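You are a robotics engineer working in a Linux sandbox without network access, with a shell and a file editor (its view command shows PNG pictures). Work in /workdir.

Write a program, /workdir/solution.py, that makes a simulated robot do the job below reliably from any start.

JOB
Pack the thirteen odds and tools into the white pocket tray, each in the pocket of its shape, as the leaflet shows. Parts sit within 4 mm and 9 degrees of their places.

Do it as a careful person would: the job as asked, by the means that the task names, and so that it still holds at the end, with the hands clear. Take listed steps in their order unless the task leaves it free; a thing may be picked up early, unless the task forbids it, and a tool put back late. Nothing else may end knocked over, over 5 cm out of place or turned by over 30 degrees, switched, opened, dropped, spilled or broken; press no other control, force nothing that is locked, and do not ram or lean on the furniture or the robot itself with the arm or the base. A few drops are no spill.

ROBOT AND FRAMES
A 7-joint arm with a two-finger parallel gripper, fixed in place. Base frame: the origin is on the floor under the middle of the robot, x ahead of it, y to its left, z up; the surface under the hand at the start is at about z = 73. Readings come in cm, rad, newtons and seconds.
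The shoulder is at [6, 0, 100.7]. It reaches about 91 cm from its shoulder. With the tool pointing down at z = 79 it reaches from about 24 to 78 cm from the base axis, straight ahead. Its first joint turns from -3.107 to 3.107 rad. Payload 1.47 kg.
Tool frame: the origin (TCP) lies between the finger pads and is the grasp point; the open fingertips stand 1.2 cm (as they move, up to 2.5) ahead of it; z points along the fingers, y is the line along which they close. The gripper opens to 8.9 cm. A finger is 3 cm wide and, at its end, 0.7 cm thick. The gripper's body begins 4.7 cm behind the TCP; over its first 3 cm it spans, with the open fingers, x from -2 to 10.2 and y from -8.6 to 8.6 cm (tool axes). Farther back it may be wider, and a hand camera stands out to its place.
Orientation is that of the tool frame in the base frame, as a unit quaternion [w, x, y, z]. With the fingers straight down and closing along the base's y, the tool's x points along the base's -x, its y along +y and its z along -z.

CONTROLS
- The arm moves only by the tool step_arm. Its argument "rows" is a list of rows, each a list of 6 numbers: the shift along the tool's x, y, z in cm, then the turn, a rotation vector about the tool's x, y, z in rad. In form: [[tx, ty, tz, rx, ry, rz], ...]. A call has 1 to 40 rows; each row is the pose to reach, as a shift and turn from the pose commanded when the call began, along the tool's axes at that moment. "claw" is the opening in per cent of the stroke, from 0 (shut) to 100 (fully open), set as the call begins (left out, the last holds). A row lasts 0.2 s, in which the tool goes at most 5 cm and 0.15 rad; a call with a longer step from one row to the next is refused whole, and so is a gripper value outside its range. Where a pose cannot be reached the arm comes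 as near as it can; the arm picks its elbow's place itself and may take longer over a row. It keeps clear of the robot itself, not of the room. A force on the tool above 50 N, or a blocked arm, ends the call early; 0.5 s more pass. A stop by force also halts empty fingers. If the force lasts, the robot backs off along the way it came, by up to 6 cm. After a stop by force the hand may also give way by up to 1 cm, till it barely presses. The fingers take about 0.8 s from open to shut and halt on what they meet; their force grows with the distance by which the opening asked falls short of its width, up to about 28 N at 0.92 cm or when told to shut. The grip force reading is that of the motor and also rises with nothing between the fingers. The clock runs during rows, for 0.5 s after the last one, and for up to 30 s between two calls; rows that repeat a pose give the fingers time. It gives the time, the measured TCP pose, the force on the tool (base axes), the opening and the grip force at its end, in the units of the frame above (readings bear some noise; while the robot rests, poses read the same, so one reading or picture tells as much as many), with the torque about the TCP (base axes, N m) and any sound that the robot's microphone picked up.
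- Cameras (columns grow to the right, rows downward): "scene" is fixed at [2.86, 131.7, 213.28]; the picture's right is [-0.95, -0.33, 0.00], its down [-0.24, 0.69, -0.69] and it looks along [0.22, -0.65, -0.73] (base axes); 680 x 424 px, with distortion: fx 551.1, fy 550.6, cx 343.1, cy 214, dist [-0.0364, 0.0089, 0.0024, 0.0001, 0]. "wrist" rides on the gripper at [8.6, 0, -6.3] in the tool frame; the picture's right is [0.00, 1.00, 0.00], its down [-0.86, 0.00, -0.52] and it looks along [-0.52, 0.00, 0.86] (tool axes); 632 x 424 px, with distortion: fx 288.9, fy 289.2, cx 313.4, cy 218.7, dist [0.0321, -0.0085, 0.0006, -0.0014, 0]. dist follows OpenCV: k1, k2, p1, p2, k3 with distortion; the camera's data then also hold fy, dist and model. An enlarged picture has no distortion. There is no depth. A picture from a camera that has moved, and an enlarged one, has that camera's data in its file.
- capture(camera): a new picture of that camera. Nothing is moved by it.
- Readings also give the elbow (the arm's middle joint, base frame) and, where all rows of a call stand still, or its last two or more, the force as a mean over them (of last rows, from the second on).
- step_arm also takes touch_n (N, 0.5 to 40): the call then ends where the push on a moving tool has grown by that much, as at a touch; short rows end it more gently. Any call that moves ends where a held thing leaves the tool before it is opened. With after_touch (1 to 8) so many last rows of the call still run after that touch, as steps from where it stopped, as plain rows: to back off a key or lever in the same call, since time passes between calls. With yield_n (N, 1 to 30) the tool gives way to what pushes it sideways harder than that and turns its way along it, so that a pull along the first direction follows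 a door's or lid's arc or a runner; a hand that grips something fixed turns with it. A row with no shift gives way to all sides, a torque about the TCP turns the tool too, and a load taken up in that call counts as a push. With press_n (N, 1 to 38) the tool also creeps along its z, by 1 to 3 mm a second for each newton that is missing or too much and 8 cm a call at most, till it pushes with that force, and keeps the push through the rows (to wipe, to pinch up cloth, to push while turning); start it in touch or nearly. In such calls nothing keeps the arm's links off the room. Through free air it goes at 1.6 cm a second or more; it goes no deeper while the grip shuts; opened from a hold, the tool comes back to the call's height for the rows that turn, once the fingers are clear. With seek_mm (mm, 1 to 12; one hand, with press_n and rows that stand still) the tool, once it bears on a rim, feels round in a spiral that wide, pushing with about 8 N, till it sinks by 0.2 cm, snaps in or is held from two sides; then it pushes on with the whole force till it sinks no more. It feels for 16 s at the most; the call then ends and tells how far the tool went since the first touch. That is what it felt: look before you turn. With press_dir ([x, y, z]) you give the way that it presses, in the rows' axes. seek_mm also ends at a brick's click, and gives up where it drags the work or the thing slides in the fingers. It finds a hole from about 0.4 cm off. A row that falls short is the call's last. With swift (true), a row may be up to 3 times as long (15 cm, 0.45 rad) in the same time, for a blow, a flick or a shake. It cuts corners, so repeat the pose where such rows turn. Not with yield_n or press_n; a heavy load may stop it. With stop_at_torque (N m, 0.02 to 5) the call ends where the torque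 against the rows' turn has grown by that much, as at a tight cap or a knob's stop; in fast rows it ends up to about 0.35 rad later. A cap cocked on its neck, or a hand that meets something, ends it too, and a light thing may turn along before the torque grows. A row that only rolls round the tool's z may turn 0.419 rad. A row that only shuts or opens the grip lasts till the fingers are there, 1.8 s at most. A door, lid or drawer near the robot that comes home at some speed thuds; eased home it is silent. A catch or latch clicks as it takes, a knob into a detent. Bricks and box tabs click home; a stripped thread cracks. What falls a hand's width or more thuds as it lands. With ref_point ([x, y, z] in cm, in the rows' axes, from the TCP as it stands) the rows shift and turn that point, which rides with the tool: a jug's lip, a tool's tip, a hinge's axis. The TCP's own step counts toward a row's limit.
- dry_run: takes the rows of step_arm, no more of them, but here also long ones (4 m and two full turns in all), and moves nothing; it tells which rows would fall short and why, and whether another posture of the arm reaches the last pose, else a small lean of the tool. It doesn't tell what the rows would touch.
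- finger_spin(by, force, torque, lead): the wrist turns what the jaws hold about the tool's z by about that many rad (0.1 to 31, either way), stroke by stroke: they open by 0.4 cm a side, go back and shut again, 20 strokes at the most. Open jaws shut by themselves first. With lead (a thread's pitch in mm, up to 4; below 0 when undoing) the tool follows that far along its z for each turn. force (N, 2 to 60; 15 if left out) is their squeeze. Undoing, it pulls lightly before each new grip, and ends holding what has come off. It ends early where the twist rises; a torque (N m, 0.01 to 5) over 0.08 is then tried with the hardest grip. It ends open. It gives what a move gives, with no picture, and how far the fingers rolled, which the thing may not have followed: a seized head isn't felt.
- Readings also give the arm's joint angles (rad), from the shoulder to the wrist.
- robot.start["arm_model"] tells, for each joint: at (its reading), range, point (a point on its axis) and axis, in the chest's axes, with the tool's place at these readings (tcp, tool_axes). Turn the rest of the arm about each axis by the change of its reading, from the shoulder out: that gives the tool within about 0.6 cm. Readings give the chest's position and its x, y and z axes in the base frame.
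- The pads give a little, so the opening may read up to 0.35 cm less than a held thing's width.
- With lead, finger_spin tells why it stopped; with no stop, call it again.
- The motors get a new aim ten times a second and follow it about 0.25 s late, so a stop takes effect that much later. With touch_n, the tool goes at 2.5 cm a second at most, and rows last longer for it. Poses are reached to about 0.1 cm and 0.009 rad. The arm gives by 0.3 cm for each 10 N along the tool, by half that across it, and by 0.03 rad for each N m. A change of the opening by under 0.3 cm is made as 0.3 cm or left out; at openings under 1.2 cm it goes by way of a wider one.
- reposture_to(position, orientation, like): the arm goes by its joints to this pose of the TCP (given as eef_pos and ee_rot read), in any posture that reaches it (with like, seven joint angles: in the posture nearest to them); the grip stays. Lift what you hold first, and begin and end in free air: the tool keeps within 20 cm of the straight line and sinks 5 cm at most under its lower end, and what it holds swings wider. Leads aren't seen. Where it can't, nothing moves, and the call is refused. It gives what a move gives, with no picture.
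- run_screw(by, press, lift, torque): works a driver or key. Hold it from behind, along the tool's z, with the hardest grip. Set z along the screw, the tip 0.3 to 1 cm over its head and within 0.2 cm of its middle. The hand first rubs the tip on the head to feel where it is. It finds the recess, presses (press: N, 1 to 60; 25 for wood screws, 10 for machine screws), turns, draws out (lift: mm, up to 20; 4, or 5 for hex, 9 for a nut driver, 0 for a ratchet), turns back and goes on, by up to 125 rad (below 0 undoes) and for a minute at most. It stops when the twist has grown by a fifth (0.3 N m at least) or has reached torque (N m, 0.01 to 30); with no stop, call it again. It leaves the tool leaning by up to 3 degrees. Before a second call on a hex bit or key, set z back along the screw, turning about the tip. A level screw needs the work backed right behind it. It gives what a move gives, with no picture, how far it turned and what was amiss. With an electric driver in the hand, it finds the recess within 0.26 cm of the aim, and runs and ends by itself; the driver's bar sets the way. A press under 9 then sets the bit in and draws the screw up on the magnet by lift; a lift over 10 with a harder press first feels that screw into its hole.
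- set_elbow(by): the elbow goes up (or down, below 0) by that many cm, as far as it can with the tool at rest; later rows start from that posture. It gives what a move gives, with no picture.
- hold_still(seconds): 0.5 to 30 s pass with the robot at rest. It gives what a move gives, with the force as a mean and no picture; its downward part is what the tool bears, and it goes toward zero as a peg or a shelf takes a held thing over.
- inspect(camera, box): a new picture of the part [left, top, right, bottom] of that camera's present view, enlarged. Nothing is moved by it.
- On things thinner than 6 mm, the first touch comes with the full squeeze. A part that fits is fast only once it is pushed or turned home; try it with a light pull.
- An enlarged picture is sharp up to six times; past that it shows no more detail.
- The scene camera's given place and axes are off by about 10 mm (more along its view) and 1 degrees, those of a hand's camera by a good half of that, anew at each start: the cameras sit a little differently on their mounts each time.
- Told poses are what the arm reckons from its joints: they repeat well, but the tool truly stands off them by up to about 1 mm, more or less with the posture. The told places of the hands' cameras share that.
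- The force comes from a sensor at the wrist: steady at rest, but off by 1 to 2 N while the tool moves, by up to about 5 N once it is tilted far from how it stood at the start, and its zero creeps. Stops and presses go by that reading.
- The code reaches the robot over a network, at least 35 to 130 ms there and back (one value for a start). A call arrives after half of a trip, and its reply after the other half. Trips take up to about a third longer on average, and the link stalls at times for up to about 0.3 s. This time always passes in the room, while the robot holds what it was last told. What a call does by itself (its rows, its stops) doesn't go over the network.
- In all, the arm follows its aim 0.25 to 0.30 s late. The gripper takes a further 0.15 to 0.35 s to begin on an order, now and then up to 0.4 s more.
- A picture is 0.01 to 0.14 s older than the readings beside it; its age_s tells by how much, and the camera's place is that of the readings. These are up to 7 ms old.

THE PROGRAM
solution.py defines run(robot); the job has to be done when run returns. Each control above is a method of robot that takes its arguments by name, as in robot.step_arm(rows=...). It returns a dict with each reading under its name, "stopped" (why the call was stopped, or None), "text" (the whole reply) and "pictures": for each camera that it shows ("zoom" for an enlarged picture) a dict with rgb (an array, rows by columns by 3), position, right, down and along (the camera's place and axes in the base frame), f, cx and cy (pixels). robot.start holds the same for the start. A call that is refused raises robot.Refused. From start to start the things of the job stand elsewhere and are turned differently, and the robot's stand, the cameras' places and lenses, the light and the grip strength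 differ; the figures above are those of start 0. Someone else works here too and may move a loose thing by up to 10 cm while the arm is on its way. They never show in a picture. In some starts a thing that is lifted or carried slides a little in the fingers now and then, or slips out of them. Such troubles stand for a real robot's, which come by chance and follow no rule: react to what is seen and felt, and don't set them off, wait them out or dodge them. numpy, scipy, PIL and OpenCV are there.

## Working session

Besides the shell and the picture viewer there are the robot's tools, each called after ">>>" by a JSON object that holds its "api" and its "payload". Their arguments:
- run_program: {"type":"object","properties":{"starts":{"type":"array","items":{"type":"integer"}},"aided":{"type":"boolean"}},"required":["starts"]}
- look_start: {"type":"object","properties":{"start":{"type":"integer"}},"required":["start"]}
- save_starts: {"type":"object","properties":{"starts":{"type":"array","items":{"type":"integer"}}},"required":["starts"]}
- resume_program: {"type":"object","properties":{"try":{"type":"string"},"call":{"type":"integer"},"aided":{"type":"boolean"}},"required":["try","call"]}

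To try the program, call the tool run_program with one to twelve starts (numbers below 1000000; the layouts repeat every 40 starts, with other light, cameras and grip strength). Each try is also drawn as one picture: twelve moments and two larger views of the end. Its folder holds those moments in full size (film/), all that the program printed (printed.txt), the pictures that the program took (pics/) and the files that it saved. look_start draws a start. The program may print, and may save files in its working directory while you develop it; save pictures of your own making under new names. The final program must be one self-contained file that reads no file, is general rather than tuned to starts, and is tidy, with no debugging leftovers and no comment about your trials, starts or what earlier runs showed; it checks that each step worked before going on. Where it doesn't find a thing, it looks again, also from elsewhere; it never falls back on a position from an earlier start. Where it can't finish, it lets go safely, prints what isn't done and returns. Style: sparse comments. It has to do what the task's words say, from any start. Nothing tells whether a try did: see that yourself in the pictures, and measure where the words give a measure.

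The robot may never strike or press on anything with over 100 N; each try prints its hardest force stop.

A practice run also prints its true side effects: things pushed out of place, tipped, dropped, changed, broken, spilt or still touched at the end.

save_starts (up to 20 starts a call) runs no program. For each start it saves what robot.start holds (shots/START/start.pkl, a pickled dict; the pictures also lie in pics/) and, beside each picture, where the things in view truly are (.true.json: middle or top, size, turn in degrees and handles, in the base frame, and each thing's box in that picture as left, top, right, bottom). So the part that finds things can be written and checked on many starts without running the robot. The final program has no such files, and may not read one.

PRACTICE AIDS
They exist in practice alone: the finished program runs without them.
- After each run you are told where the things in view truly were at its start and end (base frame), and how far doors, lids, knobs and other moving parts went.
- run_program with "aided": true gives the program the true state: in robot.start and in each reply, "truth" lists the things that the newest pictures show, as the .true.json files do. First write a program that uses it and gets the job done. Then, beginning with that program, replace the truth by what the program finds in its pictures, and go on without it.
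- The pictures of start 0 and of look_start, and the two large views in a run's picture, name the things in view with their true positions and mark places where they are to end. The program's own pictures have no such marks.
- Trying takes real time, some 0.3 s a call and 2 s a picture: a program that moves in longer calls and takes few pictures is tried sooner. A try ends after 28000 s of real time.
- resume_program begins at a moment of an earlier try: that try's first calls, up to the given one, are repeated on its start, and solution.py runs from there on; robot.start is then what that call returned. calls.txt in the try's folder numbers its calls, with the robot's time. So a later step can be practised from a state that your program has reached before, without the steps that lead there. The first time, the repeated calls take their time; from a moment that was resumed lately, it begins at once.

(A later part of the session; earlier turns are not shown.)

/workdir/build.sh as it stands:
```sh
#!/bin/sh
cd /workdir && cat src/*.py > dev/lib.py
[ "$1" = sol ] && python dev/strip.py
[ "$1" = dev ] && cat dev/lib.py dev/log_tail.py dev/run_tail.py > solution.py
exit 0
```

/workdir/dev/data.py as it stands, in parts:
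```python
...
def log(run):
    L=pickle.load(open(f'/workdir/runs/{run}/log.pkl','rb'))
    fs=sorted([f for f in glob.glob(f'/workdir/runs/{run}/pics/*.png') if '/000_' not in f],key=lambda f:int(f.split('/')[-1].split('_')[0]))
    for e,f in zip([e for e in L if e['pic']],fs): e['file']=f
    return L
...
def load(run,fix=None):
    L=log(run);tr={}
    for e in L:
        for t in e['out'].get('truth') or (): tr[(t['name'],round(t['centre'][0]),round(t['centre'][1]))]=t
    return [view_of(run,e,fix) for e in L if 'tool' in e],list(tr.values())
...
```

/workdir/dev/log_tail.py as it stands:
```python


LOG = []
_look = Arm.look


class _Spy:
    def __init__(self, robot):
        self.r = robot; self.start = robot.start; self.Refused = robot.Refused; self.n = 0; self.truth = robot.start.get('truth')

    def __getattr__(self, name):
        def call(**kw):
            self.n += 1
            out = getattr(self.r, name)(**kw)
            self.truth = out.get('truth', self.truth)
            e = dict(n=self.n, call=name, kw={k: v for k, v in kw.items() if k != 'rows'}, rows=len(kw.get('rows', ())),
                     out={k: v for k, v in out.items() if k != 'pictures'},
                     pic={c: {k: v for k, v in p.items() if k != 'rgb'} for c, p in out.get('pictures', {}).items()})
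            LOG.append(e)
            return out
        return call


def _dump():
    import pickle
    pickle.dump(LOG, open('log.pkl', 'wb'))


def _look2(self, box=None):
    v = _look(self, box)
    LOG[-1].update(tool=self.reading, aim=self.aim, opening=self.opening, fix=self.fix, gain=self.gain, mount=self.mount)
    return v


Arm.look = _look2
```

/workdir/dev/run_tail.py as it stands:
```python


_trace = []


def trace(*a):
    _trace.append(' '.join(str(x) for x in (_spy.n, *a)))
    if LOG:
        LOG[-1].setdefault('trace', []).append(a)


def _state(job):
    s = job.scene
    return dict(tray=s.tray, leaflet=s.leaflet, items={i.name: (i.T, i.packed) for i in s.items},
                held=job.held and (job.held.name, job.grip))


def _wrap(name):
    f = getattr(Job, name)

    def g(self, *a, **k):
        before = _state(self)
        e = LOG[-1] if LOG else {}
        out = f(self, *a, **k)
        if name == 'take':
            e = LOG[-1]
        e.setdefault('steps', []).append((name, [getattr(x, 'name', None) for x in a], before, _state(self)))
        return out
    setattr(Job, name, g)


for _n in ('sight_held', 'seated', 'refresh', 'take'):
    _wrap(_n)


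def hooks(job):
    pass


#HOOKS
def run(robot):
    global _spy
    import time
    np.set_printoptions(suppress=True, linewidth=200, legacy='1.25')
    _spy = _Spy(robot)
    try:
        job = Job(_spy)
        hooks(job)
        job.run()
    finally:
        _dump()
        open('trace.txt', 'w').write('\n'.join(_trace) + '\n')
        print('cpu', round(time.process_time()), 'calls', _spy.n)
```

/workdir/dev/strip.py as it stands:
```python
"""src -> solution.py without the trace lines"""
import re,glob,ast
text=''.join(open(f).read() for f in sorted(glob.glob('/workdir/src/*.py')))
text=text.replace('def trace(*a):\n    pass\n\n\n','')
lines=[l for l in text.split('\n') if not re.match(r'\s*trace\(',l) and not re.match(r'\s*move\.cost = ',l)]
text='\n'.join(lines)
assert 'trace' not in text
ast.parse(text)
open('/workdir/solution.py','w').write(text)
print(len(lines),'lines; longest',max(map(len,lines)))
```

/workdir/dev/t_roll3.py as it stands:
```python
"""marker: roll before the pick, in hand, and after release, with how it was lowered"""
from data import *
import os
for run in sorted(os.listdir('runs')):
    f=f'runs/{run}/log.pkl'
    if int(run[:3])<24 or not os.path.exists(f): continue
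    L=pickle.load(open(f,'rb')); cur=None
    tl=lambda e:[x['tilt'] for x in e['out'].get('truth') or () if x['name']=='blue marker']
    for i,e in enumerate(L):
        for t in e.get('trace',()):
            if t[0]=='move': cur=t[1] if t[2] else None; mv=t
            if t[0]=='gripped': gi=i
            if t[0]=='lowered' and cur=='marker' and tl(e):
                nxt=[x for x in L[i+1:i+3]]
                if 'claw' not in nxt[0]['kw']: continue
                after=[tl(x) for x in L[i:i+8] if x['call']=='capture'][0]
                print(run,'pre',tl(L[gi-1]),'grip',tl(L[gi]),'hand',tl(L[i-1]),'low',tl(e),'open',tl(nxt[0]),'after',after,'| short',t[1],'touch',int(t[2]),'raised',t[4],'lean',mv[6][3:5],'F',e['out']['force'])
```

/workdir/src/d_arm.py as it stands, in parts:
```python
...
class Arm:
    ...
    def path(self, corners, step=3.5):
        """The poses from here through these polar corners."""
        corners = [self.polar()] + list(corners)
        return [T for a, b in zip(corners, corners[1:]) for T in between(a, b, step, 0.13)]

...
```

>>> {"api": "run_program", "payload": {"starts": [102,65,107,64,142,105,147,104,22,25,27,24], "aided": true}}

```text
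start 102: the program ran to its end; ended at 102 s after 52 calls; force stops 0; side effects: none; picture: runs/059_start102/film.png
truly, at the start (base frame, cm): white pocket tray middle [44.7, -10.5, 74.1], turned -90.0 degrees; green screwdriver middle [54.2, 25.3, 74.2], turned -178.0 degrees; short red brush middle [38.7, -47.0, 73.9], turned -3.0 degrees; blue marker middle [47.9, 12.7, 74.0], turned -157.0 degrees; porcelain fuse holder middle [45.2, -38.3, 74.2], turned 92.0 degrees; orange timer middle [32.5, -38.0, 74.5], turned -133.0 degrees; round black buzzer middle [58.0, -35.1, 74.0], turned -2.0 degrees; white phone charger middle [33.8, 15.6, 74.4], turned -67.0 degrees; yellow transformer middle [59.2, -46.2, 74.8], turned -36.0 degrees; dark red scent bottle middle [60.7, 3.1, 76.4], turned 145.0 degrees; teal block battery middle [47.0, 20.2, 75.4], turned 177.0 degrees; tall blue capacitor middle [61.3, -12.2, 75.1], turned -79.0 degrees; tall blue capacitor middle [27.5, -27.0, 75.1], turned 8.0 degrees; round silver motor middle [27.6, -8.7, 75.6], turned 34.0 degrees; peg tin middle [52.5, -64.0, 75.0], turned -90.0 degrees
truly, at the end (base frame, cm): white pocket tray middle [44.7, -10.5, 74.1], turned -90.0 degrees; green screwdriver middle [54.2, 25.3, 74.2], turned -178.0 degrees; short red brush middle [38.7, -47.0, 73.9], turned -3.0 degrees; blue marker middle [40.8, -3.1, 75.3], turned -90.0 degrees; porcelain fuse holder middle [45.2, -38.3, 74.2], turned 92.0 degrees; orange timer middle [32.5, -38.0, 74.5], turned -133.0 degrees; white phone charger middle [33.8, 15.6, 74.4], turned -67.0 degrees; yellow transformer middle [59.2, -46.2, 74.8], turned -36.0 degrees; dark red scent bottle middle [60.7, 3.1, 76.4],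 turned 145.0 degrees; teal block battery middle [47.0, 20.2, 75.4], turned 177.0 degrees; tall blue capacitor middle [61.3, -12.2, 75.1], turned -79.0 degrees; tall blue capacitor middle [27.5, -27.0, 75.1], turned 8.0 degrees; round silver motor middle [27.6, -8.7, 75.6], turned 34.0 degrees; leaflet middle [81.0, -8.7, 86.3], turned -88.0 degrees
Not done: screwdriver, brush, fuse holder, timer, buzzer, charger, transformer, bottle, battery, first capacitor, second capacitor, motor
cpu 29 calls 52

start 65: the program ran to its end; ended at 100 s after 53 calls; force stops 0; side effects: none; picture: runs/059_start65/film.png
truly, at the start (base frame, cm): white pocket tray middle [51.8, 22.5, 74.1], turned -40.0 degrees; green screwdriver middle [33.5, 43.9, 74.2], turned 47.0 degrees; short red brush middle [64.9, -12.4, 73.9], turned 113.0 degrees; blue marker middle [43.7, 51.6, 74.0], turned -50.0 degrees; porcelain fuse holder middle [64.4, 1.2, 74.2], turned 162.0 degrees; orange timer middle [75.0, 10.4, 74.5], turned 21.0 degrees; round black buzzer middle [83.1, 20.0, 74.0], turned -152.0 degrees; white phone charger middle [21.2, 33.6, 74.4], turned -82.0 degrees; yellow transformer middle [38.9, 10.0, 74.8], turned 16.0 degrees; dark red scent bottle middle [11.0, 36.5, 76.4], turned 132.0 degrees; teal block battery middle [30.8, 20.6, 75.4], turned -156.0 degrees; tall blue capacitor middle [55.3, 40.6, 75.1], turned -123.0 degrees; tall blue capacitor middle [73.9, -1.1, 75.1], turned 102.0 degrees; round silver motor middle [29.3, 32.0, 75.6], turned -36.0 degrees; leaflet middle [72.0, 45.8, 86.3], turned -40.0 degrees
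truly, at the end (base frame, cm): white pocket tray middle [51.8, 22.5, 74.1], turned -40.0 degrees; green screwdriver middle [33.5, 43.9, 74.2], turned 47.0 degrees; short red brush middle [64.9, -12.4, 73.9], turned 113.0 degrees; blue marker middle [43.5, 24.2, 75.3], turned -40.0 degrees; porcelain fuse holder middle [64.4, 1.2, 74.2], turned 162.0 degrees; orange timer middle [75.0, 10.4, 74.5], turned 21.0 degrees; round black buzzer middle [83.1, 20.0, 74.0], turned -152.0 degrees; white phone charger middle [21.2, 33.6, 74.4], turned -82.0 degrees; yellow transformer middle [38.9, 10.0, 74.8], turned 16.0 degrees; dark red scent bottle middle [11.0, 36.5, 76.4], turned 132.0 degrees; teal block battery middle [30.8, 20.6, 75.4], turned -156.0 degrees; tall blue capacitor middle [55.3, 40.6, 75.1], turned -123.0 degrees; tall blue capacitor middle [73.9, -1.1, 75.1], turned 102.0 degrees; round silver motor middle [29.3, 32.0, 75.6], turned -36.0 degrees; leaflet middle [72.0, 45.8, 86.3], turned -40.0 degrees; stub aerial middle [10.3, 48.4, 76.5], turned -45.0 degrees
Not done: screwdriver, brush, fuse holder, timer, buzzer, charger, transformer, bottle, battery, first capacitor, second capacitor, motor
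cpu 31 calls 53

start 107: the program ran to its end; ended at 105 s after 54 calls; force stops 0; side effects: none; picture: runs/059_start107/film.png
truly, at the start (base frame, cm): white pocket tray middle [49.4, 30.9, 74.1], turned -45.0 degrees; green screwdriver middle [38.8, 60.0, 74.2], turned 125.0 degrees; short red brush middle [77.4, 7.3, 73.9], turned 57.0 degrees; blue marker middle [22.7, 35.9, 74.0], turned -143.0 degrees; porcelain fuse holder middle [68.9, 16.4, 74.2], turned 86.0 degrees; orange timer middle [64.9, 8.8, 74.5], turned -138.0 degrees; round black buzzer middle [78.7, 24.2, 74.0], turned 67.0 degrees; white phone charger middle [10.3, 43.5, 74.4], turned -106.0 degrees; yellow transformer middle [69.5, 33.4, 74.8], turned 98.0 degrees; dark red scent bottle middle [14.7, 38.0, 76.4], turned -160.0 degrees; teal block battery middle [23.4, 49.9, 75.4], turned -130.0 degrees; tall blue capacitor middle [40.2, 50.8, 75.1], turned 132.0 degrees; tall blue capacitor middle [68.0, -6.4, 75.1], turned 117.0 degrees; round silver motor middle [35.7, 18.3, 75.6], turned 31.0 degrees
truly, at the end (base frame, cm): white pocket tray middle [49.4, 30.9, 74.1], turned -45.0 degrees; green screwdriver middle [38.8, 60.0, 74.2], turned 125.0 degrees; short red brush middle [77.4, 7.3, 73.9], turned 57.0 degrees; blue marker middle [41.3, 33.3, 75.3], turned -45.0 degrees; porcelain fuse holder middle [68.9, 16.4, 74.2], turned 86.0 degrees; orange timer middle [64.9, 8.8, 74.5], turned -138.0 degrees; white phone charger middle [10.3, 43.5, 74.4], turned -106.0 degrees; yellow transformer middle [69.5, 33.4, 74.8], turned 98.0 degrees; dark red scent bottle middle [14.7, 38.0, 76.4], turned -160.0 degrees; teal block battery middle [23.4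, 49.9, 75.4], turned -130.0 degrees; tall blue capacitor middle [40.2, 50.8, 75.1], turned 132.0 degrees; tall blue capacitor middle [68.0, -6.4, 75.1], turned 117.0 degrees; round silver motor middle [35.7, 18.3, 75.6], turned 31.0 degrees; leaflet middle [74.1, 51.6, 86.3], turned -41.0 degrees; stub aerial middle [10.3, 55.5, 76.5], turned -45.0 degrees; radio front shell middle [18.0, 70.4, 75.2], turned -45.0 degrees
Not done: screwdriver, brush, fuse holder, timer, buzzer, charger, transformer, bottle, battery, first capacitor, second capacitor, motor
cpu 30 calls 54

start 64: the program ran to its end; ended at 105 s after 55 calls; force stops 0; side effects: none; picture: runs/059_start64/film.png
truly, at the start (base frame, cm): white pocket tray middle [54.6, 32.3, 74.1], turned 136.0 degrees; green screwdriver middle [28.8, 64.4, 74.2], turned -130.0 degrees; short red brush middle [73.6, 10.8, 73.9], turned 83.0 degrees; blue marker middle [15.9, 49.9, 74.0], turned 150.0 degrees; porcelain fuse holder middle [64.5, 5.9, 74.2], turned -32.0 degrees; orange timer middle [51.8, 5.5, 74.5], turned 117.0 degrees; round black buzzer middle [46.9, 12.4, 74.0], turned -57.0 degrees; white phone charger middle [35.1, 59.2, 74.4], turned 165.0 degrees; yellow transformer middle [33.2, 20.3, 74.8], turned 81.0 degrees; dark red scent bottle middle [29.7, 34.2, 76.4], turned 156.0 degrees; teal block battery middle [24.6, 29.0, 75.4], turned 152.0 degrees; tall blue capacitor middle [42.0, 51.4, 75.1], turned -87.0 degrees; tall blue capacitor middle [74.7, 24.4, 75.1], turned 29.0 degrees; round silver motor middle [28.4, 46.8, 75.6], turned 83.0 degrees
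truly, at the end (base frame, cm): white pocket tray middle [54.6, 32.3, 74.1], turned 136.0 degrees; green screwdriver middle [28.8, 64.4, 74.2], turned -130.0 degrees; short red brush middle [73.6, 10.8, 73.9], turned 83.0 degrees; blue marker middle [62.8, 29.9, 75.3], turned 136.0 degrees; porcelain fuse holder middle [64.5, 5.9, 74.2], turned -32.0 degrees; orange timer middle [51.8, 5.5, 74.5], turned 117.0 degrees; round black buzzer middle [46.9, 12.4, 74.0], turned -57.0 degrees; white phone charger middle [35.1, 59.2, 74.4], turned 165.0 degrees; yellow transformer middle [33.2, 20.3, 74.8], turned 81.0 degrees; dark red scent bottle middle [29.7, 34.2, 76.4], turned 156.0 degrees; teal block battery middle [24.6, 29.0, 75.4], turned 152.0 degrees; tall blue capacitor middle [42.0, 51.4, 75.1], turned -87.0 degrees; tall blue capacitor middle [74.7, 24.4, 75.1], turned 29.0 degrees; round silver motor middle [28.4, 46.8, 75.6], turned 83.0 degrees; leaflet middle [70.8, 51.5, 86.3], turned -46.0 degrees; peg tin middle [89.4, -1.1, 75.0], turned -45.0 degrees
Not done: screwdriver, brush, fuse holder, timer, buzzer, charger, transformer, bottle, battery, first capacitor, second capacitor, motor
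cpu 30 calls 55

start 142: the program ran to its end; ended at 102 s after 53 calls; force stops 0; side effects: none; picture: runs/059_start142/film.png
truly, at the start (base frame, cm): white pocket tray middle [44.7, -10.5, 74.1], turned -90.0 degrees; green screwdriver middle [54.2, 25.3, 74.2], turned -178.0 degrees; short red brush middle [38.7, -47.0, 73.9], turned -3.0 degrees; blue marker middle [47.9, 12.7, 74.0], turned -157.0 degrees; porcelain fuse holder middle [45.2, -38.3, 74.2], turned 92.0 degrees; orange timer middle [32.5, -38.0, 74.5], turned -133.0 degrees; round black buzzer middle [58.0, -35.1, 74.0], turned -2.0 degrees; white phone charger middle [33.8, 15.6, 74.4], turned -67.0 degrees; yellow transformer middle [59.2, -46.2, 74.8], turned -36.0 degrees; dark red scent bottle middle [60.7, 3.1, 76.4], turned 145.0 degrees; teal block battery middle [47.0, 20.2, 75.4], turned 177.0 degrees; tall blue capacitor middle [61.3, -12.2, 75.1], turned -79.0 degrees; tall blue capacitor middle [27.5, -27.0, 75.1], turned 8.0 degrees; round silver motor middle [27.6, -8.7, 75.6], turned 34.0 degrees
truly, at the end (base frame, cm): white pocket tray middle [44.7, -10.5, 74.1], turned -90.0 degrees; green screwdriver middle [54.2, 25.3, 74.2], turned -178.0 degrees; blue marker middle [40.8, -3.0, 75.3], turned -90.0 degrees; round black buzzer middle [58.0, -35.1, 74.0], turned -2.0 degrees; white phone charger middle [33.8, 15.6, 74.4], turned -67.0 degrees; yellow transformer middle [59.2, -46.2, 74.8], turned -36.0 degrees; dark red scent bottle middle [60.7, 3.1, 76.4], turned 145.0 degrees; teal block battery middle [47.0, 20.2, 75.4], turned 177.0 degrees; tall blue capacitor middle [61.3, -12.2, 75.1], turned -79.0 degrees; tall blue capacitor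 middle [27.5, -27.0, 75.1], turned 8.0 degrees; round silver motor middle [27.6, -8.7, 75.6], turned 34.0 degrees; leaflet middle [81.0, -8.7, 86.3], turned -88.0 degrees
Not done: screwdriver, brush, fuse holder, timer, buzzer, charger, transformer, bottle, battery, first capacitor, second capacitor, motor
cpu 29 calls 53

start 105: the program ran to its end; ended at 103 s after 52 calls; force stops 0; side effects: none; picture: runs/059_start105/film.png
truly, at the start (base frame, cm): white pocket tray middle [51.8, 22.5, 74.1], turned -40.0 degrees; green screwdriver middle [33.5, 43.9, 74.2], turned 47.0 degrees; short red brush middle [64.9, -12.4, 73.9], turned 113.0 degrees; blue marker middle [43.7, 51.6, 74.0], turned -50.0 degrees; porcelain fuse holder middle [64.4, 1.2, 74.2], turned 162.0 degrees; orange timer middle [75.0, 10.4, 74.5], turned 21.0 degrees; round black buzzer middle [83.1, 20.0, 74.0], turned -152.0 degrees; white phone charger middle [21.2, 33.6, 74.4], turned -82.0 degrees; yellow transformer middle [38.9, 10.0, 74.8], turned 16.0 degrees; dark red scent bottle middle [11.0, 36.5, 76.4], turned 132.0 degrees; teal block battery middle [30.8, 20.6, 75.4], turned -156.0 degrees; tall blue capacitor middle [55.3, 40.6, 75.1], turned -123.0 degrees; tall blue capacitor middle [73.9, -1.1, 75.1], turned 102.0 degrees; round silver motor middle [29.3, 32.0, 75.6], turned -36.0 degrees
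truly, at the end (base frame, cm): white pocket tray middle [51.8, 22.5, 74.1], turned -40.0 degrees; green screwdriver middle [33.5, 43.9, 74.2], turned 47.0 degrees; short red brush middle [64.9, -12.4, 73.9], turned 113.0 degrees; blue marker middle [43.6, 24.4, 75.3], turned -40.0 degrees; porcelain fuse holder middle [64.4, 1.2, 74.2], turned 162.0 degrees; white phone charger middle [21.2, 33.6, 74.4], turned -82.0 degrees; yellow transformer middle [38.9, 10.0, 74.8], turned 16.0 degrees; dark red scent bottle middle [11.0, 36.5, 76.4], turned 132.0 degrees; teal block battery middle [30.8, 20.6, 75.4], turned -156.0 degrees; tall blue capacitor middle [55.3, 40.6, 75.1], turned -123.0 degrees; tall blue capacitor middle [73.9, -1.1, 75.1], turned 102.0 degrees; round silver motor middle [29.3, 32.0, 75.6], turned -36.0 degrees; leaflet middle [72.0, 45.8, 86.3], turned -40.0 degrees; stub aerial middle [10.3, 48.4, 76.5], turned -45.0 degrees
Not done: screwdriver, brush, fuse holder, timer, buzzer, charger, transformer, bottle, battery, first capacitor, second capacitor, motor
cpu 30 calls 52

start 147: the program ran to its end; ended at 102 s after 54 calls; force stops 0; side effects: none; picture: runs/059_start147/film.png
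truly, at the start (base frame, cm): white pocket tray middle [49.4, 30.9, 74.1], turned -45.0 degrees; green screwdriver middle [38.8, 60.0, 74.2], turned 125.0 degrees; short red brush middle [77.4, 7.3, 73.9], turned 57.0 degrees; blue marker middle [22.7, 35.9, 74.0], turned -143.0 degrees; porcelain fuse holder middle [68.9, 16.4, 74.2], turned 86.0 degrees; orange timer middle [64.9, 8.8, 74.5], turned -138.0 degrees; round black buzzer middle [78.7, 24.2, 74.0], turned 67.0 degrees; white phone charger middle [10.3, 43.5, 74.4], turned -106.0 degrees; yellow transformer middle [69.5, 33.4, 74.8], turned 98.0 degrees; dark red scent bottle middle [14.7, 38.0, 76.4], turned -160.0 degrees; teal block battery middle [23.4, 49.9, 75.4], turned -130.0 degrees; tall blue capacitor middle [40.2, 50.8, 75.1], turned 132.0 degrees; tall blue capacitor middle [68.0, -6.4, 75.1], turned 117.0 degrees; round silver motor middle [35.7, 18.3, 75.6], turned 31.0 degrees; leaflet middle [74.1, 51.6, 86.3], turned -41.0 degrees
truly, at the end (base frame, cm): white pocket tray middle [49.4, 30.9, 74.1], turned -45.0 degrees; short red brush middle [77.4, 7.3, 73.9], turned 57.0 degrees; blue marker middle [41.3, 33.3, 75.3], turned -44.0 degrees; porcelain fuse holder middle [68.9, 16.4, 74.2], turned 86.0 degrees; orange timer middle [64.9, 8.8, 74.5], turned -138.0 degrees; round black buzzer middle [78.7, 24.2, 74.0], turned 67.0 degrees; white phone charger middle [10.3, 43.5, 74.4], turned -106.0 degrees; yellow transformer middle [69.5, 33.4, 74.8], turned 98.0 degrees; dark red scent bottle middle [14.7, 38.0, 76.4], turned -160.0 degrees; teal block battery middle [23.4, 49.9, 75.4], turned -130.0 degrees; tall blue capacitor middle [68.0, -6.4, 75.1], turned 117.0 degrees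; round silver motor middle [35.7, 18.3, 75.6], turned 31.0 degrees; leaflet middle [74.1, 51.6, 86.3], turned -41.0 degrees; stub aerial middle [10.3, 55.5, 76.5], turned -45.0 degrees; radio front shell middle [18.0, 70.4, 75.2], turned -45.0 degrees
Not done: screwdriver, brush, fuse holder, timer, buzzer, charger, transformer, bottle, battery, first capacitor, second capacitor, motor
cpu 30 calls 54

start 104: the program ran to its end; ended at 105 s after 54 calls; force stops 0; side effects: none; picture: runs/059_start104/film.png
truly, at the start (base frame, cm): white pocket tray middle [54.6, 32.3, 74.1], turned 136.0 degrees; green screwdriver middle [28.8, 64.4, 74.2], turned -130.0 degrees; short red brush middle [73.6, 10.8, 73.9], turned 83.0 degrees; blue marker middle [15.9, 49.9, 74.0], turned 150.0 degrees; porcelain fuse holder middle [64.5, 5.9, 74.2], turned -32.0 degrees; orange timer middle [51.8, 5.5, 74.5], turned 117.0 degrees; round black buzzer middle [46.9, 12.4, 74.0], turned -57.0 degrees; white phone charger middle [35.1, 59.2, 74.4], turned 165.0 degrees; yellow transformer middle [33.2, 20.3, 74.8], turned 81.0 degrees; dark red scent bottle middle [29.7, 34.2, 76.4], turned 156.0 degrees; teal block battery middle [24.6, 29.0, 75.4], turned 152.0 degrees; tall blue capacitor middle [42.0, 51.4, 75.1], turned -87.0 degrees; tall blue capacitor middle [74.7, 24.4, 75.1], turned 29.0 degrees; round silver motor middle [28.4, 46.8, 75.6], turned 83.0 degrees; stub aerial middle [6.7, 59.0, 76.5], turned -45.0 degrees; white radio knob middle [2.5, 66.1, 73.9], turned -45.0 degrees
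truly, at the end (base frame, cm): white pocket tray middle [54.6, 32.2, 74.1], turned 136.0 degrees; green screwdriver middle [28.8, 64.4, 74.2], turned -130.0 degrees; short red brush middle [73.6, 10.8, 73.9], turned 83.0 degrees; blue marker middle [62.8, 30.0, 75.3], turned 136.0 degrees; porcelain fuse holder middle [64.5, 5.9, 74.2], turned -32.0 degrees; orange timer middle [51.8, 5.5, 74.5], turned 117.0 degrees; round black buzzer middle [46.9, 12.4, 74.0], turned -57.0 degrees; white phone charger middle [35.1, 59.2, 74.4], turned 165.0 degrees; yellow transformer middle [33.2, 20.3, 74.8], turned 81.0 degrees; dark red scent bottle middle [29.7, 34.2, 76.4], turned 156.0 degrees; teal block battery middle [24.6, 29.0, 75.4], turned 152.0 degrees; tall blue capacitor middle [42.0, 51.4, 75.1], turned -87.0 degrees; tall blue capacitor middle [74.7, 24.4, 75.1], turned 29.0 degrees; round silver motor middle [28.4, 46.8, 75.6], turned 83.0 degrees; leaflet middle [70.8, 51.5, 86.3], turned -46.0 degrees; peg tin middle [89.4, -1.1, 75.0], turned -45.0 degrees
Not done: screwdriver, brush, fuse holder, timer, buzzer, charger, transformer, bottle, battery, first capacitor, second capacitor, motor
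cpu 30 calls 54

start 22: the program ran to its end; ended at 105 s after 52 calls; force stops 0; side effects: none; picture: runs/059_start22/film.png
truly, at the start (base frame, cm): white pocket tray middle [44.7, -10.5, 74.1], turned -90.0 degrees; green screwdriver middle [54.2, 25.3, 74.2], turned -178.0 degrees; short red brush middle [38.7, -47.0, 73.9], turned -3.0 degrees; blue marker middle [47.9, 12.7, 74.0], turned -157.0 degrees; porcelain fuse holder middle [45.2, -38.3, 74.2], turned 92.0 degrees; orange timer middle [32.5, -38.0, 74.5], turned -133.0 degrees; round black buzzer middle [58.0, -35.1, 74.0], turned -2.0 degrees; white phone charger middle [33.8, 15.6, 74.4], turned -67.0 degrees; yellow transformer middle [59.2, -46.2, 74.8], turned -36.0 degrees; dark red scent bottle middle [60.7, 3.1, 76.4], turned 145.0 degrees; teal block battery middle [47.0, 20.2, 75.4], turned 177.0 degrees; tall blue capacitor middle [61.3, -12.2, 75.1], turned -79.0 degrees; tall blue capacitor middle [27.5, -27.0, 75.1], turned 8.0 degrees; round silver motor middle [27.6, -8.7, 75.6], turned 34.0 degrees; stub aerial middle [36.5, 37.0, 76.5], turned -90.0 degrees; radio front shell middle [52.5, 42.0, 75.2], turned -90.0 degrees
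truly, at the end (base frame, cm): white pocket tray middle [44.7, -10.5, 74.1], turned -90.0 degrees; green screwdriver middle [54.2, 25.3, 74.2], turned -178.0 degrees; short red brush middle [38.7, -47.0, 73.9], turned -3.0 degrees; blue marker middle [40.8, -3.0, 75.3], turned -90.0 degrees; porcelain fuse holder middle [45.2, -38.3, 74.2], turned 92.0 degrees; orange timer middle [32.5, -38.0, 74.5], turned -133.0 degrees; round black buzzer middle [58.0, -35.1, 74.0], turned -2.0 degrees; white phone charger middle [33.8, 15.6, 74.4], turned -67.0 degrees; yellow transformer middle [59.2, -46.2, 74.8], turned -36.0 degrees; dark red scent bottle middle [60.7, 3.1, 76.4], turned 145.0 degrees; teal block battery middle [47.0, 20.2, 75.4], turned 177.0 degrees; tall blue capacitor middle [61.3, -12.2, 75.1], turned -79.0 degrees; tall blue capacitor middle [27.5, -27.0, 75.1], turned 8.0 degrees; round silver motor middle [27.6, -8.7, 75.6], turned 34.0 degrees; leaflet middle [81.0, -8.7, 86.3], turned -88.0 degrees; stub aerial middle [36.5, 37.0, 76.5], turned -90.0 degrees
Not done: screwdriver, brush, fuse holder, timer, buzzer, charger, transformer, bottle, battery, first capacitor, second capacitor, motor
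cpu 30 calls 52

start 25: the program ran to its end; ended at 99 s after 53 calls; force stops 0; side effects: none; picture: runs/059_start25/film.png
truly, at the start (base frame, cm): white pocket tray middle [51.8, 22.5, 74.1], turned -40.0 degrees; green screwdriver middle [33.5, 43.9, 74.2], turned 47.0 degrees; short red brush middle [64.9, -12.4, 73.9], turned 113.0 degrees; blue marker middle [43.7, 51.6, 74.0], turned -50.0 degrees; porcelain fuse holder middle [64.4, 1.2, 74.2], turned 162.0 degrees; orange timer middle [75.0, 10.4, 74.5], turned 21.0 degrees; round black buzzer middle [83.1, 20.0, 74.0], turned -152.0 degrees; white phone charger middle [21.2, 33.6, 74.4], turned -82.0 degrees; yellow transformer middle [38.9, 10.0, 74.8], turned 16.0 degrees; dark red scent bottle middle [11.0, 36.5, 76.4], turned 132.0 degrees; teal block battery middle [30.8, 20.6, 75.4], turned -156.0 degrees; tall blue capacitor middle [55.3, 40.6, 75.1], turned -123.0 degrees; tall blue capacitor middle [73.9, -1.1, 75.1], turned 102.0 degrees; round silver motor middle [29.3, 32.0, 75.6], turned -36.0 degrees; leaflet middle [72.0, 45.8, 86.3], turned -40.0 degrees
truly, at the end (base frame, cm): white pocket tray middle [51.8, 22.5, 74.1], turned -40.0 degrees; green screwdriver middle [33.5, 43.9, 74.2], turned 47.0 degrees; short red brush middle [64.9, -12.4, 73.9], turned 113.0 degrees; blue marker middle [43.5, 24.3, 75.3], turned -40.0 degrees; porcelain fuse holder middle [64.4, 1.2, 74.2], turned 162.0 degrees; orange timer middle [75.0, 10.4, 74.5], turned 21.0 degrees; round black buzzer middle [83.1, 20.0, 74.0], turned -152.0 degrees; white phone charger middle [21.2, 33.6, 74.4], turned -82.0 degrees; yellow transformer middle [38.9, 10.0, 74.8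], turned 16.0 degrees; dark red scent bottle middle [11.0, 36.5, 76.4], turned 132.0 degrees; teal block battery middle [30.8, 20.6, 75.4], turned -156.0 degrees; tall blue capacitor middle [55.3, 40.6, 75.1], turned -123.0 degrees; tall blue capacitor middle [73.9, -1.1, 75.1], turned 102.0 degrees; round silver motor middle [29.3, 32.0, 75.6], turned -36.0 degrees; leaflet middle [72.0, 45.8, 86.3], turned -40.0 degrees; stub aerial middle [10.3, 48.4, 76.5], turned -45.0 degrees
Not done: screwdriver, brush, fuse holder, timer, buzzer, charger, transformer, bottle, battery, first capacitor, second capacitor, motor
cpu 29 calls 53

start 27: the program ran to its end; ended at 107 s after 54 calls; force stops 0; side effects: none; picture: runs/059_start27/film.png
truly, at the start (base frame, cm): white pocket tray middle [49.4, 30.9, 74.1], turned -45.0 degrees; green screwdriver middle [38.8, 60.0, 74.2], turned 125.0 degrees; short red brush middle [77.4, 7.3, 73.9], turned 57.0 degrees; blue marker middle [22.7, 35.9, 74.0], turned -143.0 degrees; porcelain fuse holder middle [68.9, 16.4, 74.2], turned 86.0 degrees; orange timer middle [64.9, 8.8, 74.5], turned -138.0 degrees; round black buzzer middle [78.7, 24.2, 74.0], turned 67.0 degrees; white phone charger middle [10.3, 43.5, 74.4], turned -106.0 degrees; yellow transformer middle [69.5, 33.4, 74.8], turned 98.0 degrees; dark red scent bottle middle [14.7, 38.0, 76.4], turned -160.0 degrees; teal block battery middle [23.4, 49.9, 75.4], turned -130.0 degrees; tall blue capacitor middle [40.2, 50.8, 75.1], turned 132.0 degrees; tall blue capacitor middle [68.0, -6.4, 75.1], turned 117.0 degrees; round silver motor middle [35.7, 18.3, 75.6], turned 31.0 degrees; leaflet middle [74.1, 51.6, 86.3], turned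 -41.0 degrees
truly, at the end (base frame, cm): white pocket tray middle [49.4, 30.9, 74.1], turned -45.0 degrees; short red brush middle [77.4, 7.3, 73.9], turned 57.0 degrees; blue marker middle [41.3, 33.3, 75.3], turned -45.0 degrees; porcelain fuse holder middle [68.9, 16.4, 74.2], turned 86.0 degrees; orange timer middle [64.9, 8.8, 74.5], turned -138.0 degrees; round black buzzer middle [78.7, 24.2, 74.0], turned 67.0 degrees; white phone charger middle [10.3, 43.5, 74.4], turned -106.0 degrees; yellow transformer middle [69.5, 33.4, 74.8], turned 98.0 degrees; dark red scent bottle middle [14.7, 38.0, 76.4], turned -160.0 degrees; teal block battery middle [23.4, 49.9, 75.4], turned -130.0 degrees; tall blue capacitor middle [68.0, -6.4, 75.1], turned 117.0 degrees; round silver motor middle [35.7, 18.3, 75.6], turned 31.0 degrees; leaflet middle [74.1, 51.6, 86.3], turned -41.0 degrees; radio front shell middle [18.0, 70.4, 75.2], turned -45.0 degrees
Not done: screwdriver, brush, fuse holder, timer, buzzer, charger, transformer, bottle, battery, first capacitor, second capacitor, motor
cpu 29 calls 54

start 24: the program ran to its end; ended at 107 s after 55 calls; force stops 0; side effects: none; picture: runs/059_start24/film.png
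truly, at the start (base frame, cm): white pocket tray middle [54.6, 32.3, 74.1], turned 136.0 degrees; green screwdriver middle [28.8, 64.4, 74.2], turned -130.0 degrees; short red brush middle [73.6, 10.8, 73.9], turned 83.0 degrees; blue marker middle [15.9, 49.9, 74.0], turned 150.0 degrees; porcelain fuse holder middle [64.5, 5.9, 74.2], turned -32.0 degrees; orange timer middle [51.8, 5.5, 74.5], turned 117.0 degrees; round black buzzer middle [46.9, 12.4, 74.0], turned -57.0 degrees; white phone charger middle [35.1, 59.2, 74.4], turned 165.0 degrees; yellow transformer middle [33.2, 20.3, 74.8], turned 81.0 degrees; dark red scent bottle middle [29.7, 34.2, 76.4], turned 156.0 degrees; teal block battery middle [24.6, 29.0, 75.4], turned 152.0 degrees; tall blue capacitor middle [42.0, 51.4, 75.1], turned -87.0 degrees; tall blue capacitor middle [74.7, 24.4, 75.1], turned 29.0 degrees; round silver motor middle [28.4, 46.8, 75.6], turned 83.0 degrees
truly, at the end (base frame, cm): white pocket tray middle [54.6, 32.3, 74.1], turned 136.0 degrees; green screwdriver middle [28.8, 64.4, 74.2], turned -130.0 degrees; short red brush middle [73.6, 10.8, 73.9], turned 83.0 degrees; blue marker middle [62.7, 29.9, 75.3], turned 136.0 degrees; porcelain fuse holder middle [64.5, 5.9, 74.2], turned -32.0 degrees; orange timer middle [51.8, 5.5, 74.5], turned 117.0 degrees; round black buzzer middle [46.9, 12.4, 74.0], turned -57.0 degrees; white phone charger middle [35.1, 59.2, 74.4], turned 165.0 degrees; yellow transformer middle [33.2, 20.3, 74.8], turned 81.0 degrees; dark red scent bottle middle [29.7, 34.2, 76.4], turned 156.0 degrees; teal block battery middle [24.6, 29.0, 75.4], turned 152.0 degrees; tall blue capacitor middle [42.0, 51.4, 75.1], turned -87.0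 degrees; tall blue capacitor middle [74.7, 24.4, 75.1], turned 29.0 degrees; round silver motor middle [28.4, 46.8, 75.6], turned 83.0 degrees; leaflet middle [70.8, 51.5, 86.3], turned -46.0 degrees; peg tin middle [89.4, -1.1, 75.0], turned -45.0 degrees
Not done: screwdriver, brush, fuse holder, timer, buzzer, charger, transformer, bottle, battery, first capacitor, second capacitor, motor
cpu 30 calls 55
```

```bash
cd /workdir && python dev/t_roll3.py | grep ^059; grep -H ' ease' runs/059*/trace.txt; python - <<'E'
import sys; sys.path.insert(0,'/workdir/dev')
from data import *
for r in sorted(glob.glob('/workdir/runs/059*')):
    L=pickle.load(open(r+'/log.pkl','rb'))
    th=[t for e in [e for e in L if e['call']=='capture'][-1:] for t in e['out'].get('truth') or () if 'marker' in t['name']]
    print(r[-12:], [t['tilt'] for t in th], end='; ')
E
```

```text
059_start102 pre [0] grip [0] hand [1] low [1] open [0] after [0] | short 0.06 touch 0 raised 0.08 lean [-0. -0.] F [0.7, 0.2, -0.1]
059_start104 pre [0] grip [0] hand [0] low [0] open [0] after [0] | short 0.01 touch 0 raised 0.07 lean [-0. -0.] F [-0.1, 0.0, 0.1]
059_start105 pre [0] grip [0] hand [1] low [1] open [10] after [11] | short 0.04 touch 0 raised 0.14 lean [-0. -0.] F [0.1, 0.1, 0.3]
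059_start107 pre [0] grip [0] hand [1] low [1] open [0] after [0] | short 0.06 touch 0 raised 0.08 lean [0. 0.] F [0.0, 0.3, 0.0]
059_start147 pre [0] grip [0] hand [1] low [1] open [0] after [0] | short 0.1 touch 1 raised 0.06 lean [-0. -0.] F [-0.1, -0.2, -0.2]
059_start22 pre [0] grip [0] hand [1] low [1] open [0] after [0] | short 0.04 touch 0 raised 0.06 lean [-0. -0.] F [-0.2, 0.0, 0.2]
059_start27 pre [0] grip [0] hand [1] low [1] open [0] after [0] | short 0.05 touch 0 raised 0.03 lean [-0. -0.] F [0.2, -0.1, -0.1]
runs/059_start142/trace.txt:46 ease 2.6
runs/059_start24/trace.txt:48 ease 2.7
runs/059_start25/trace.txt:46 ease 3.8
runs/059_start64/trace.txt:48 ease 1.1
runs/059_start65/trace.txt:46 ease 1.0
059_start102 [0]; 059_start104 [0]; 059_start105 [11]; 059_start107 [0]; 059_start142 [0]; 059_start147 [0]; /059_start22 [0]; /059_start24 [0]; /059_start25 [0]; /059_start27 [0]; /059_start64 [0]; /059_start65 [0]; 
```

```bash
cd /workdir && cp -r src /tmp/src_v14 && ./build.sh sol && grep -c trace solution.py; awk 'length>122' solution.py | wc -l; wc -l solution.py; grep -n '#' solution.py | grep -v -- '-----' ; python -m pyflakes solution.py 2>&1 | head; python -c "import solution"; rm -rf __pycache__; cp solution.py dev/sol_060.py; head -20 solution.py
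```

```text
2223 lines; longest 122
0
0
2222 solution.py
116:            stout = np.sort(np.ptp(points, axis=0))[1] > 0.5  # thin shafts glint, so their edges mislead
185:# How each material looks on faces that point sideways, and on those that point up.
284:# The leaflet and its stand; the frame lies in the middle of the sheet's foot, x toward its back.
392:# The stub aerial is no part of the job, but stands high and is easily knocked over.
397:# The leaflet's steps: name, part, and its pocket's x, y and turn on the tray.
1887:            # a leaning hand has to let go higher up, and the marker rolls if it falls far
1949:                    item.lose()  # the fingertips met nothing
2046:                raised = max(raised, 0.1)  # fingers on a round part's shoulder would wedge it against the floor
2062:                    arm.rise(0.03 * (arm.push - free + 1))  # fingertips that bear on the tray drag it as they open
2150:        item.marks_read &= item.part.kind != "drum"  # a round part may have turned between the pads
python3.13: No module named pyflakes
"""Packs thirteen odds and tools into the pocket tray, in the leaflet's order. Lengths are in cm."""
import copy
import functools
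import itertools

import cv2
import numpy as np
from scipy.ndimage import gaussian_filter, maximum_filter
from scipy.optimize import least_squares
from scipy.spatial import ConvexHull
from scipy.spatial.transform import Rotation

PI = np.pi
UP = np.array([0.0, 0.0, 1.0])
SHOULDER = np.array([6.0, 0.0, 100.7])


# ---------------------------------------------------------------- geometry

def pose(shift=(0, 0, 0), turn=(0, 0, 0)):
```

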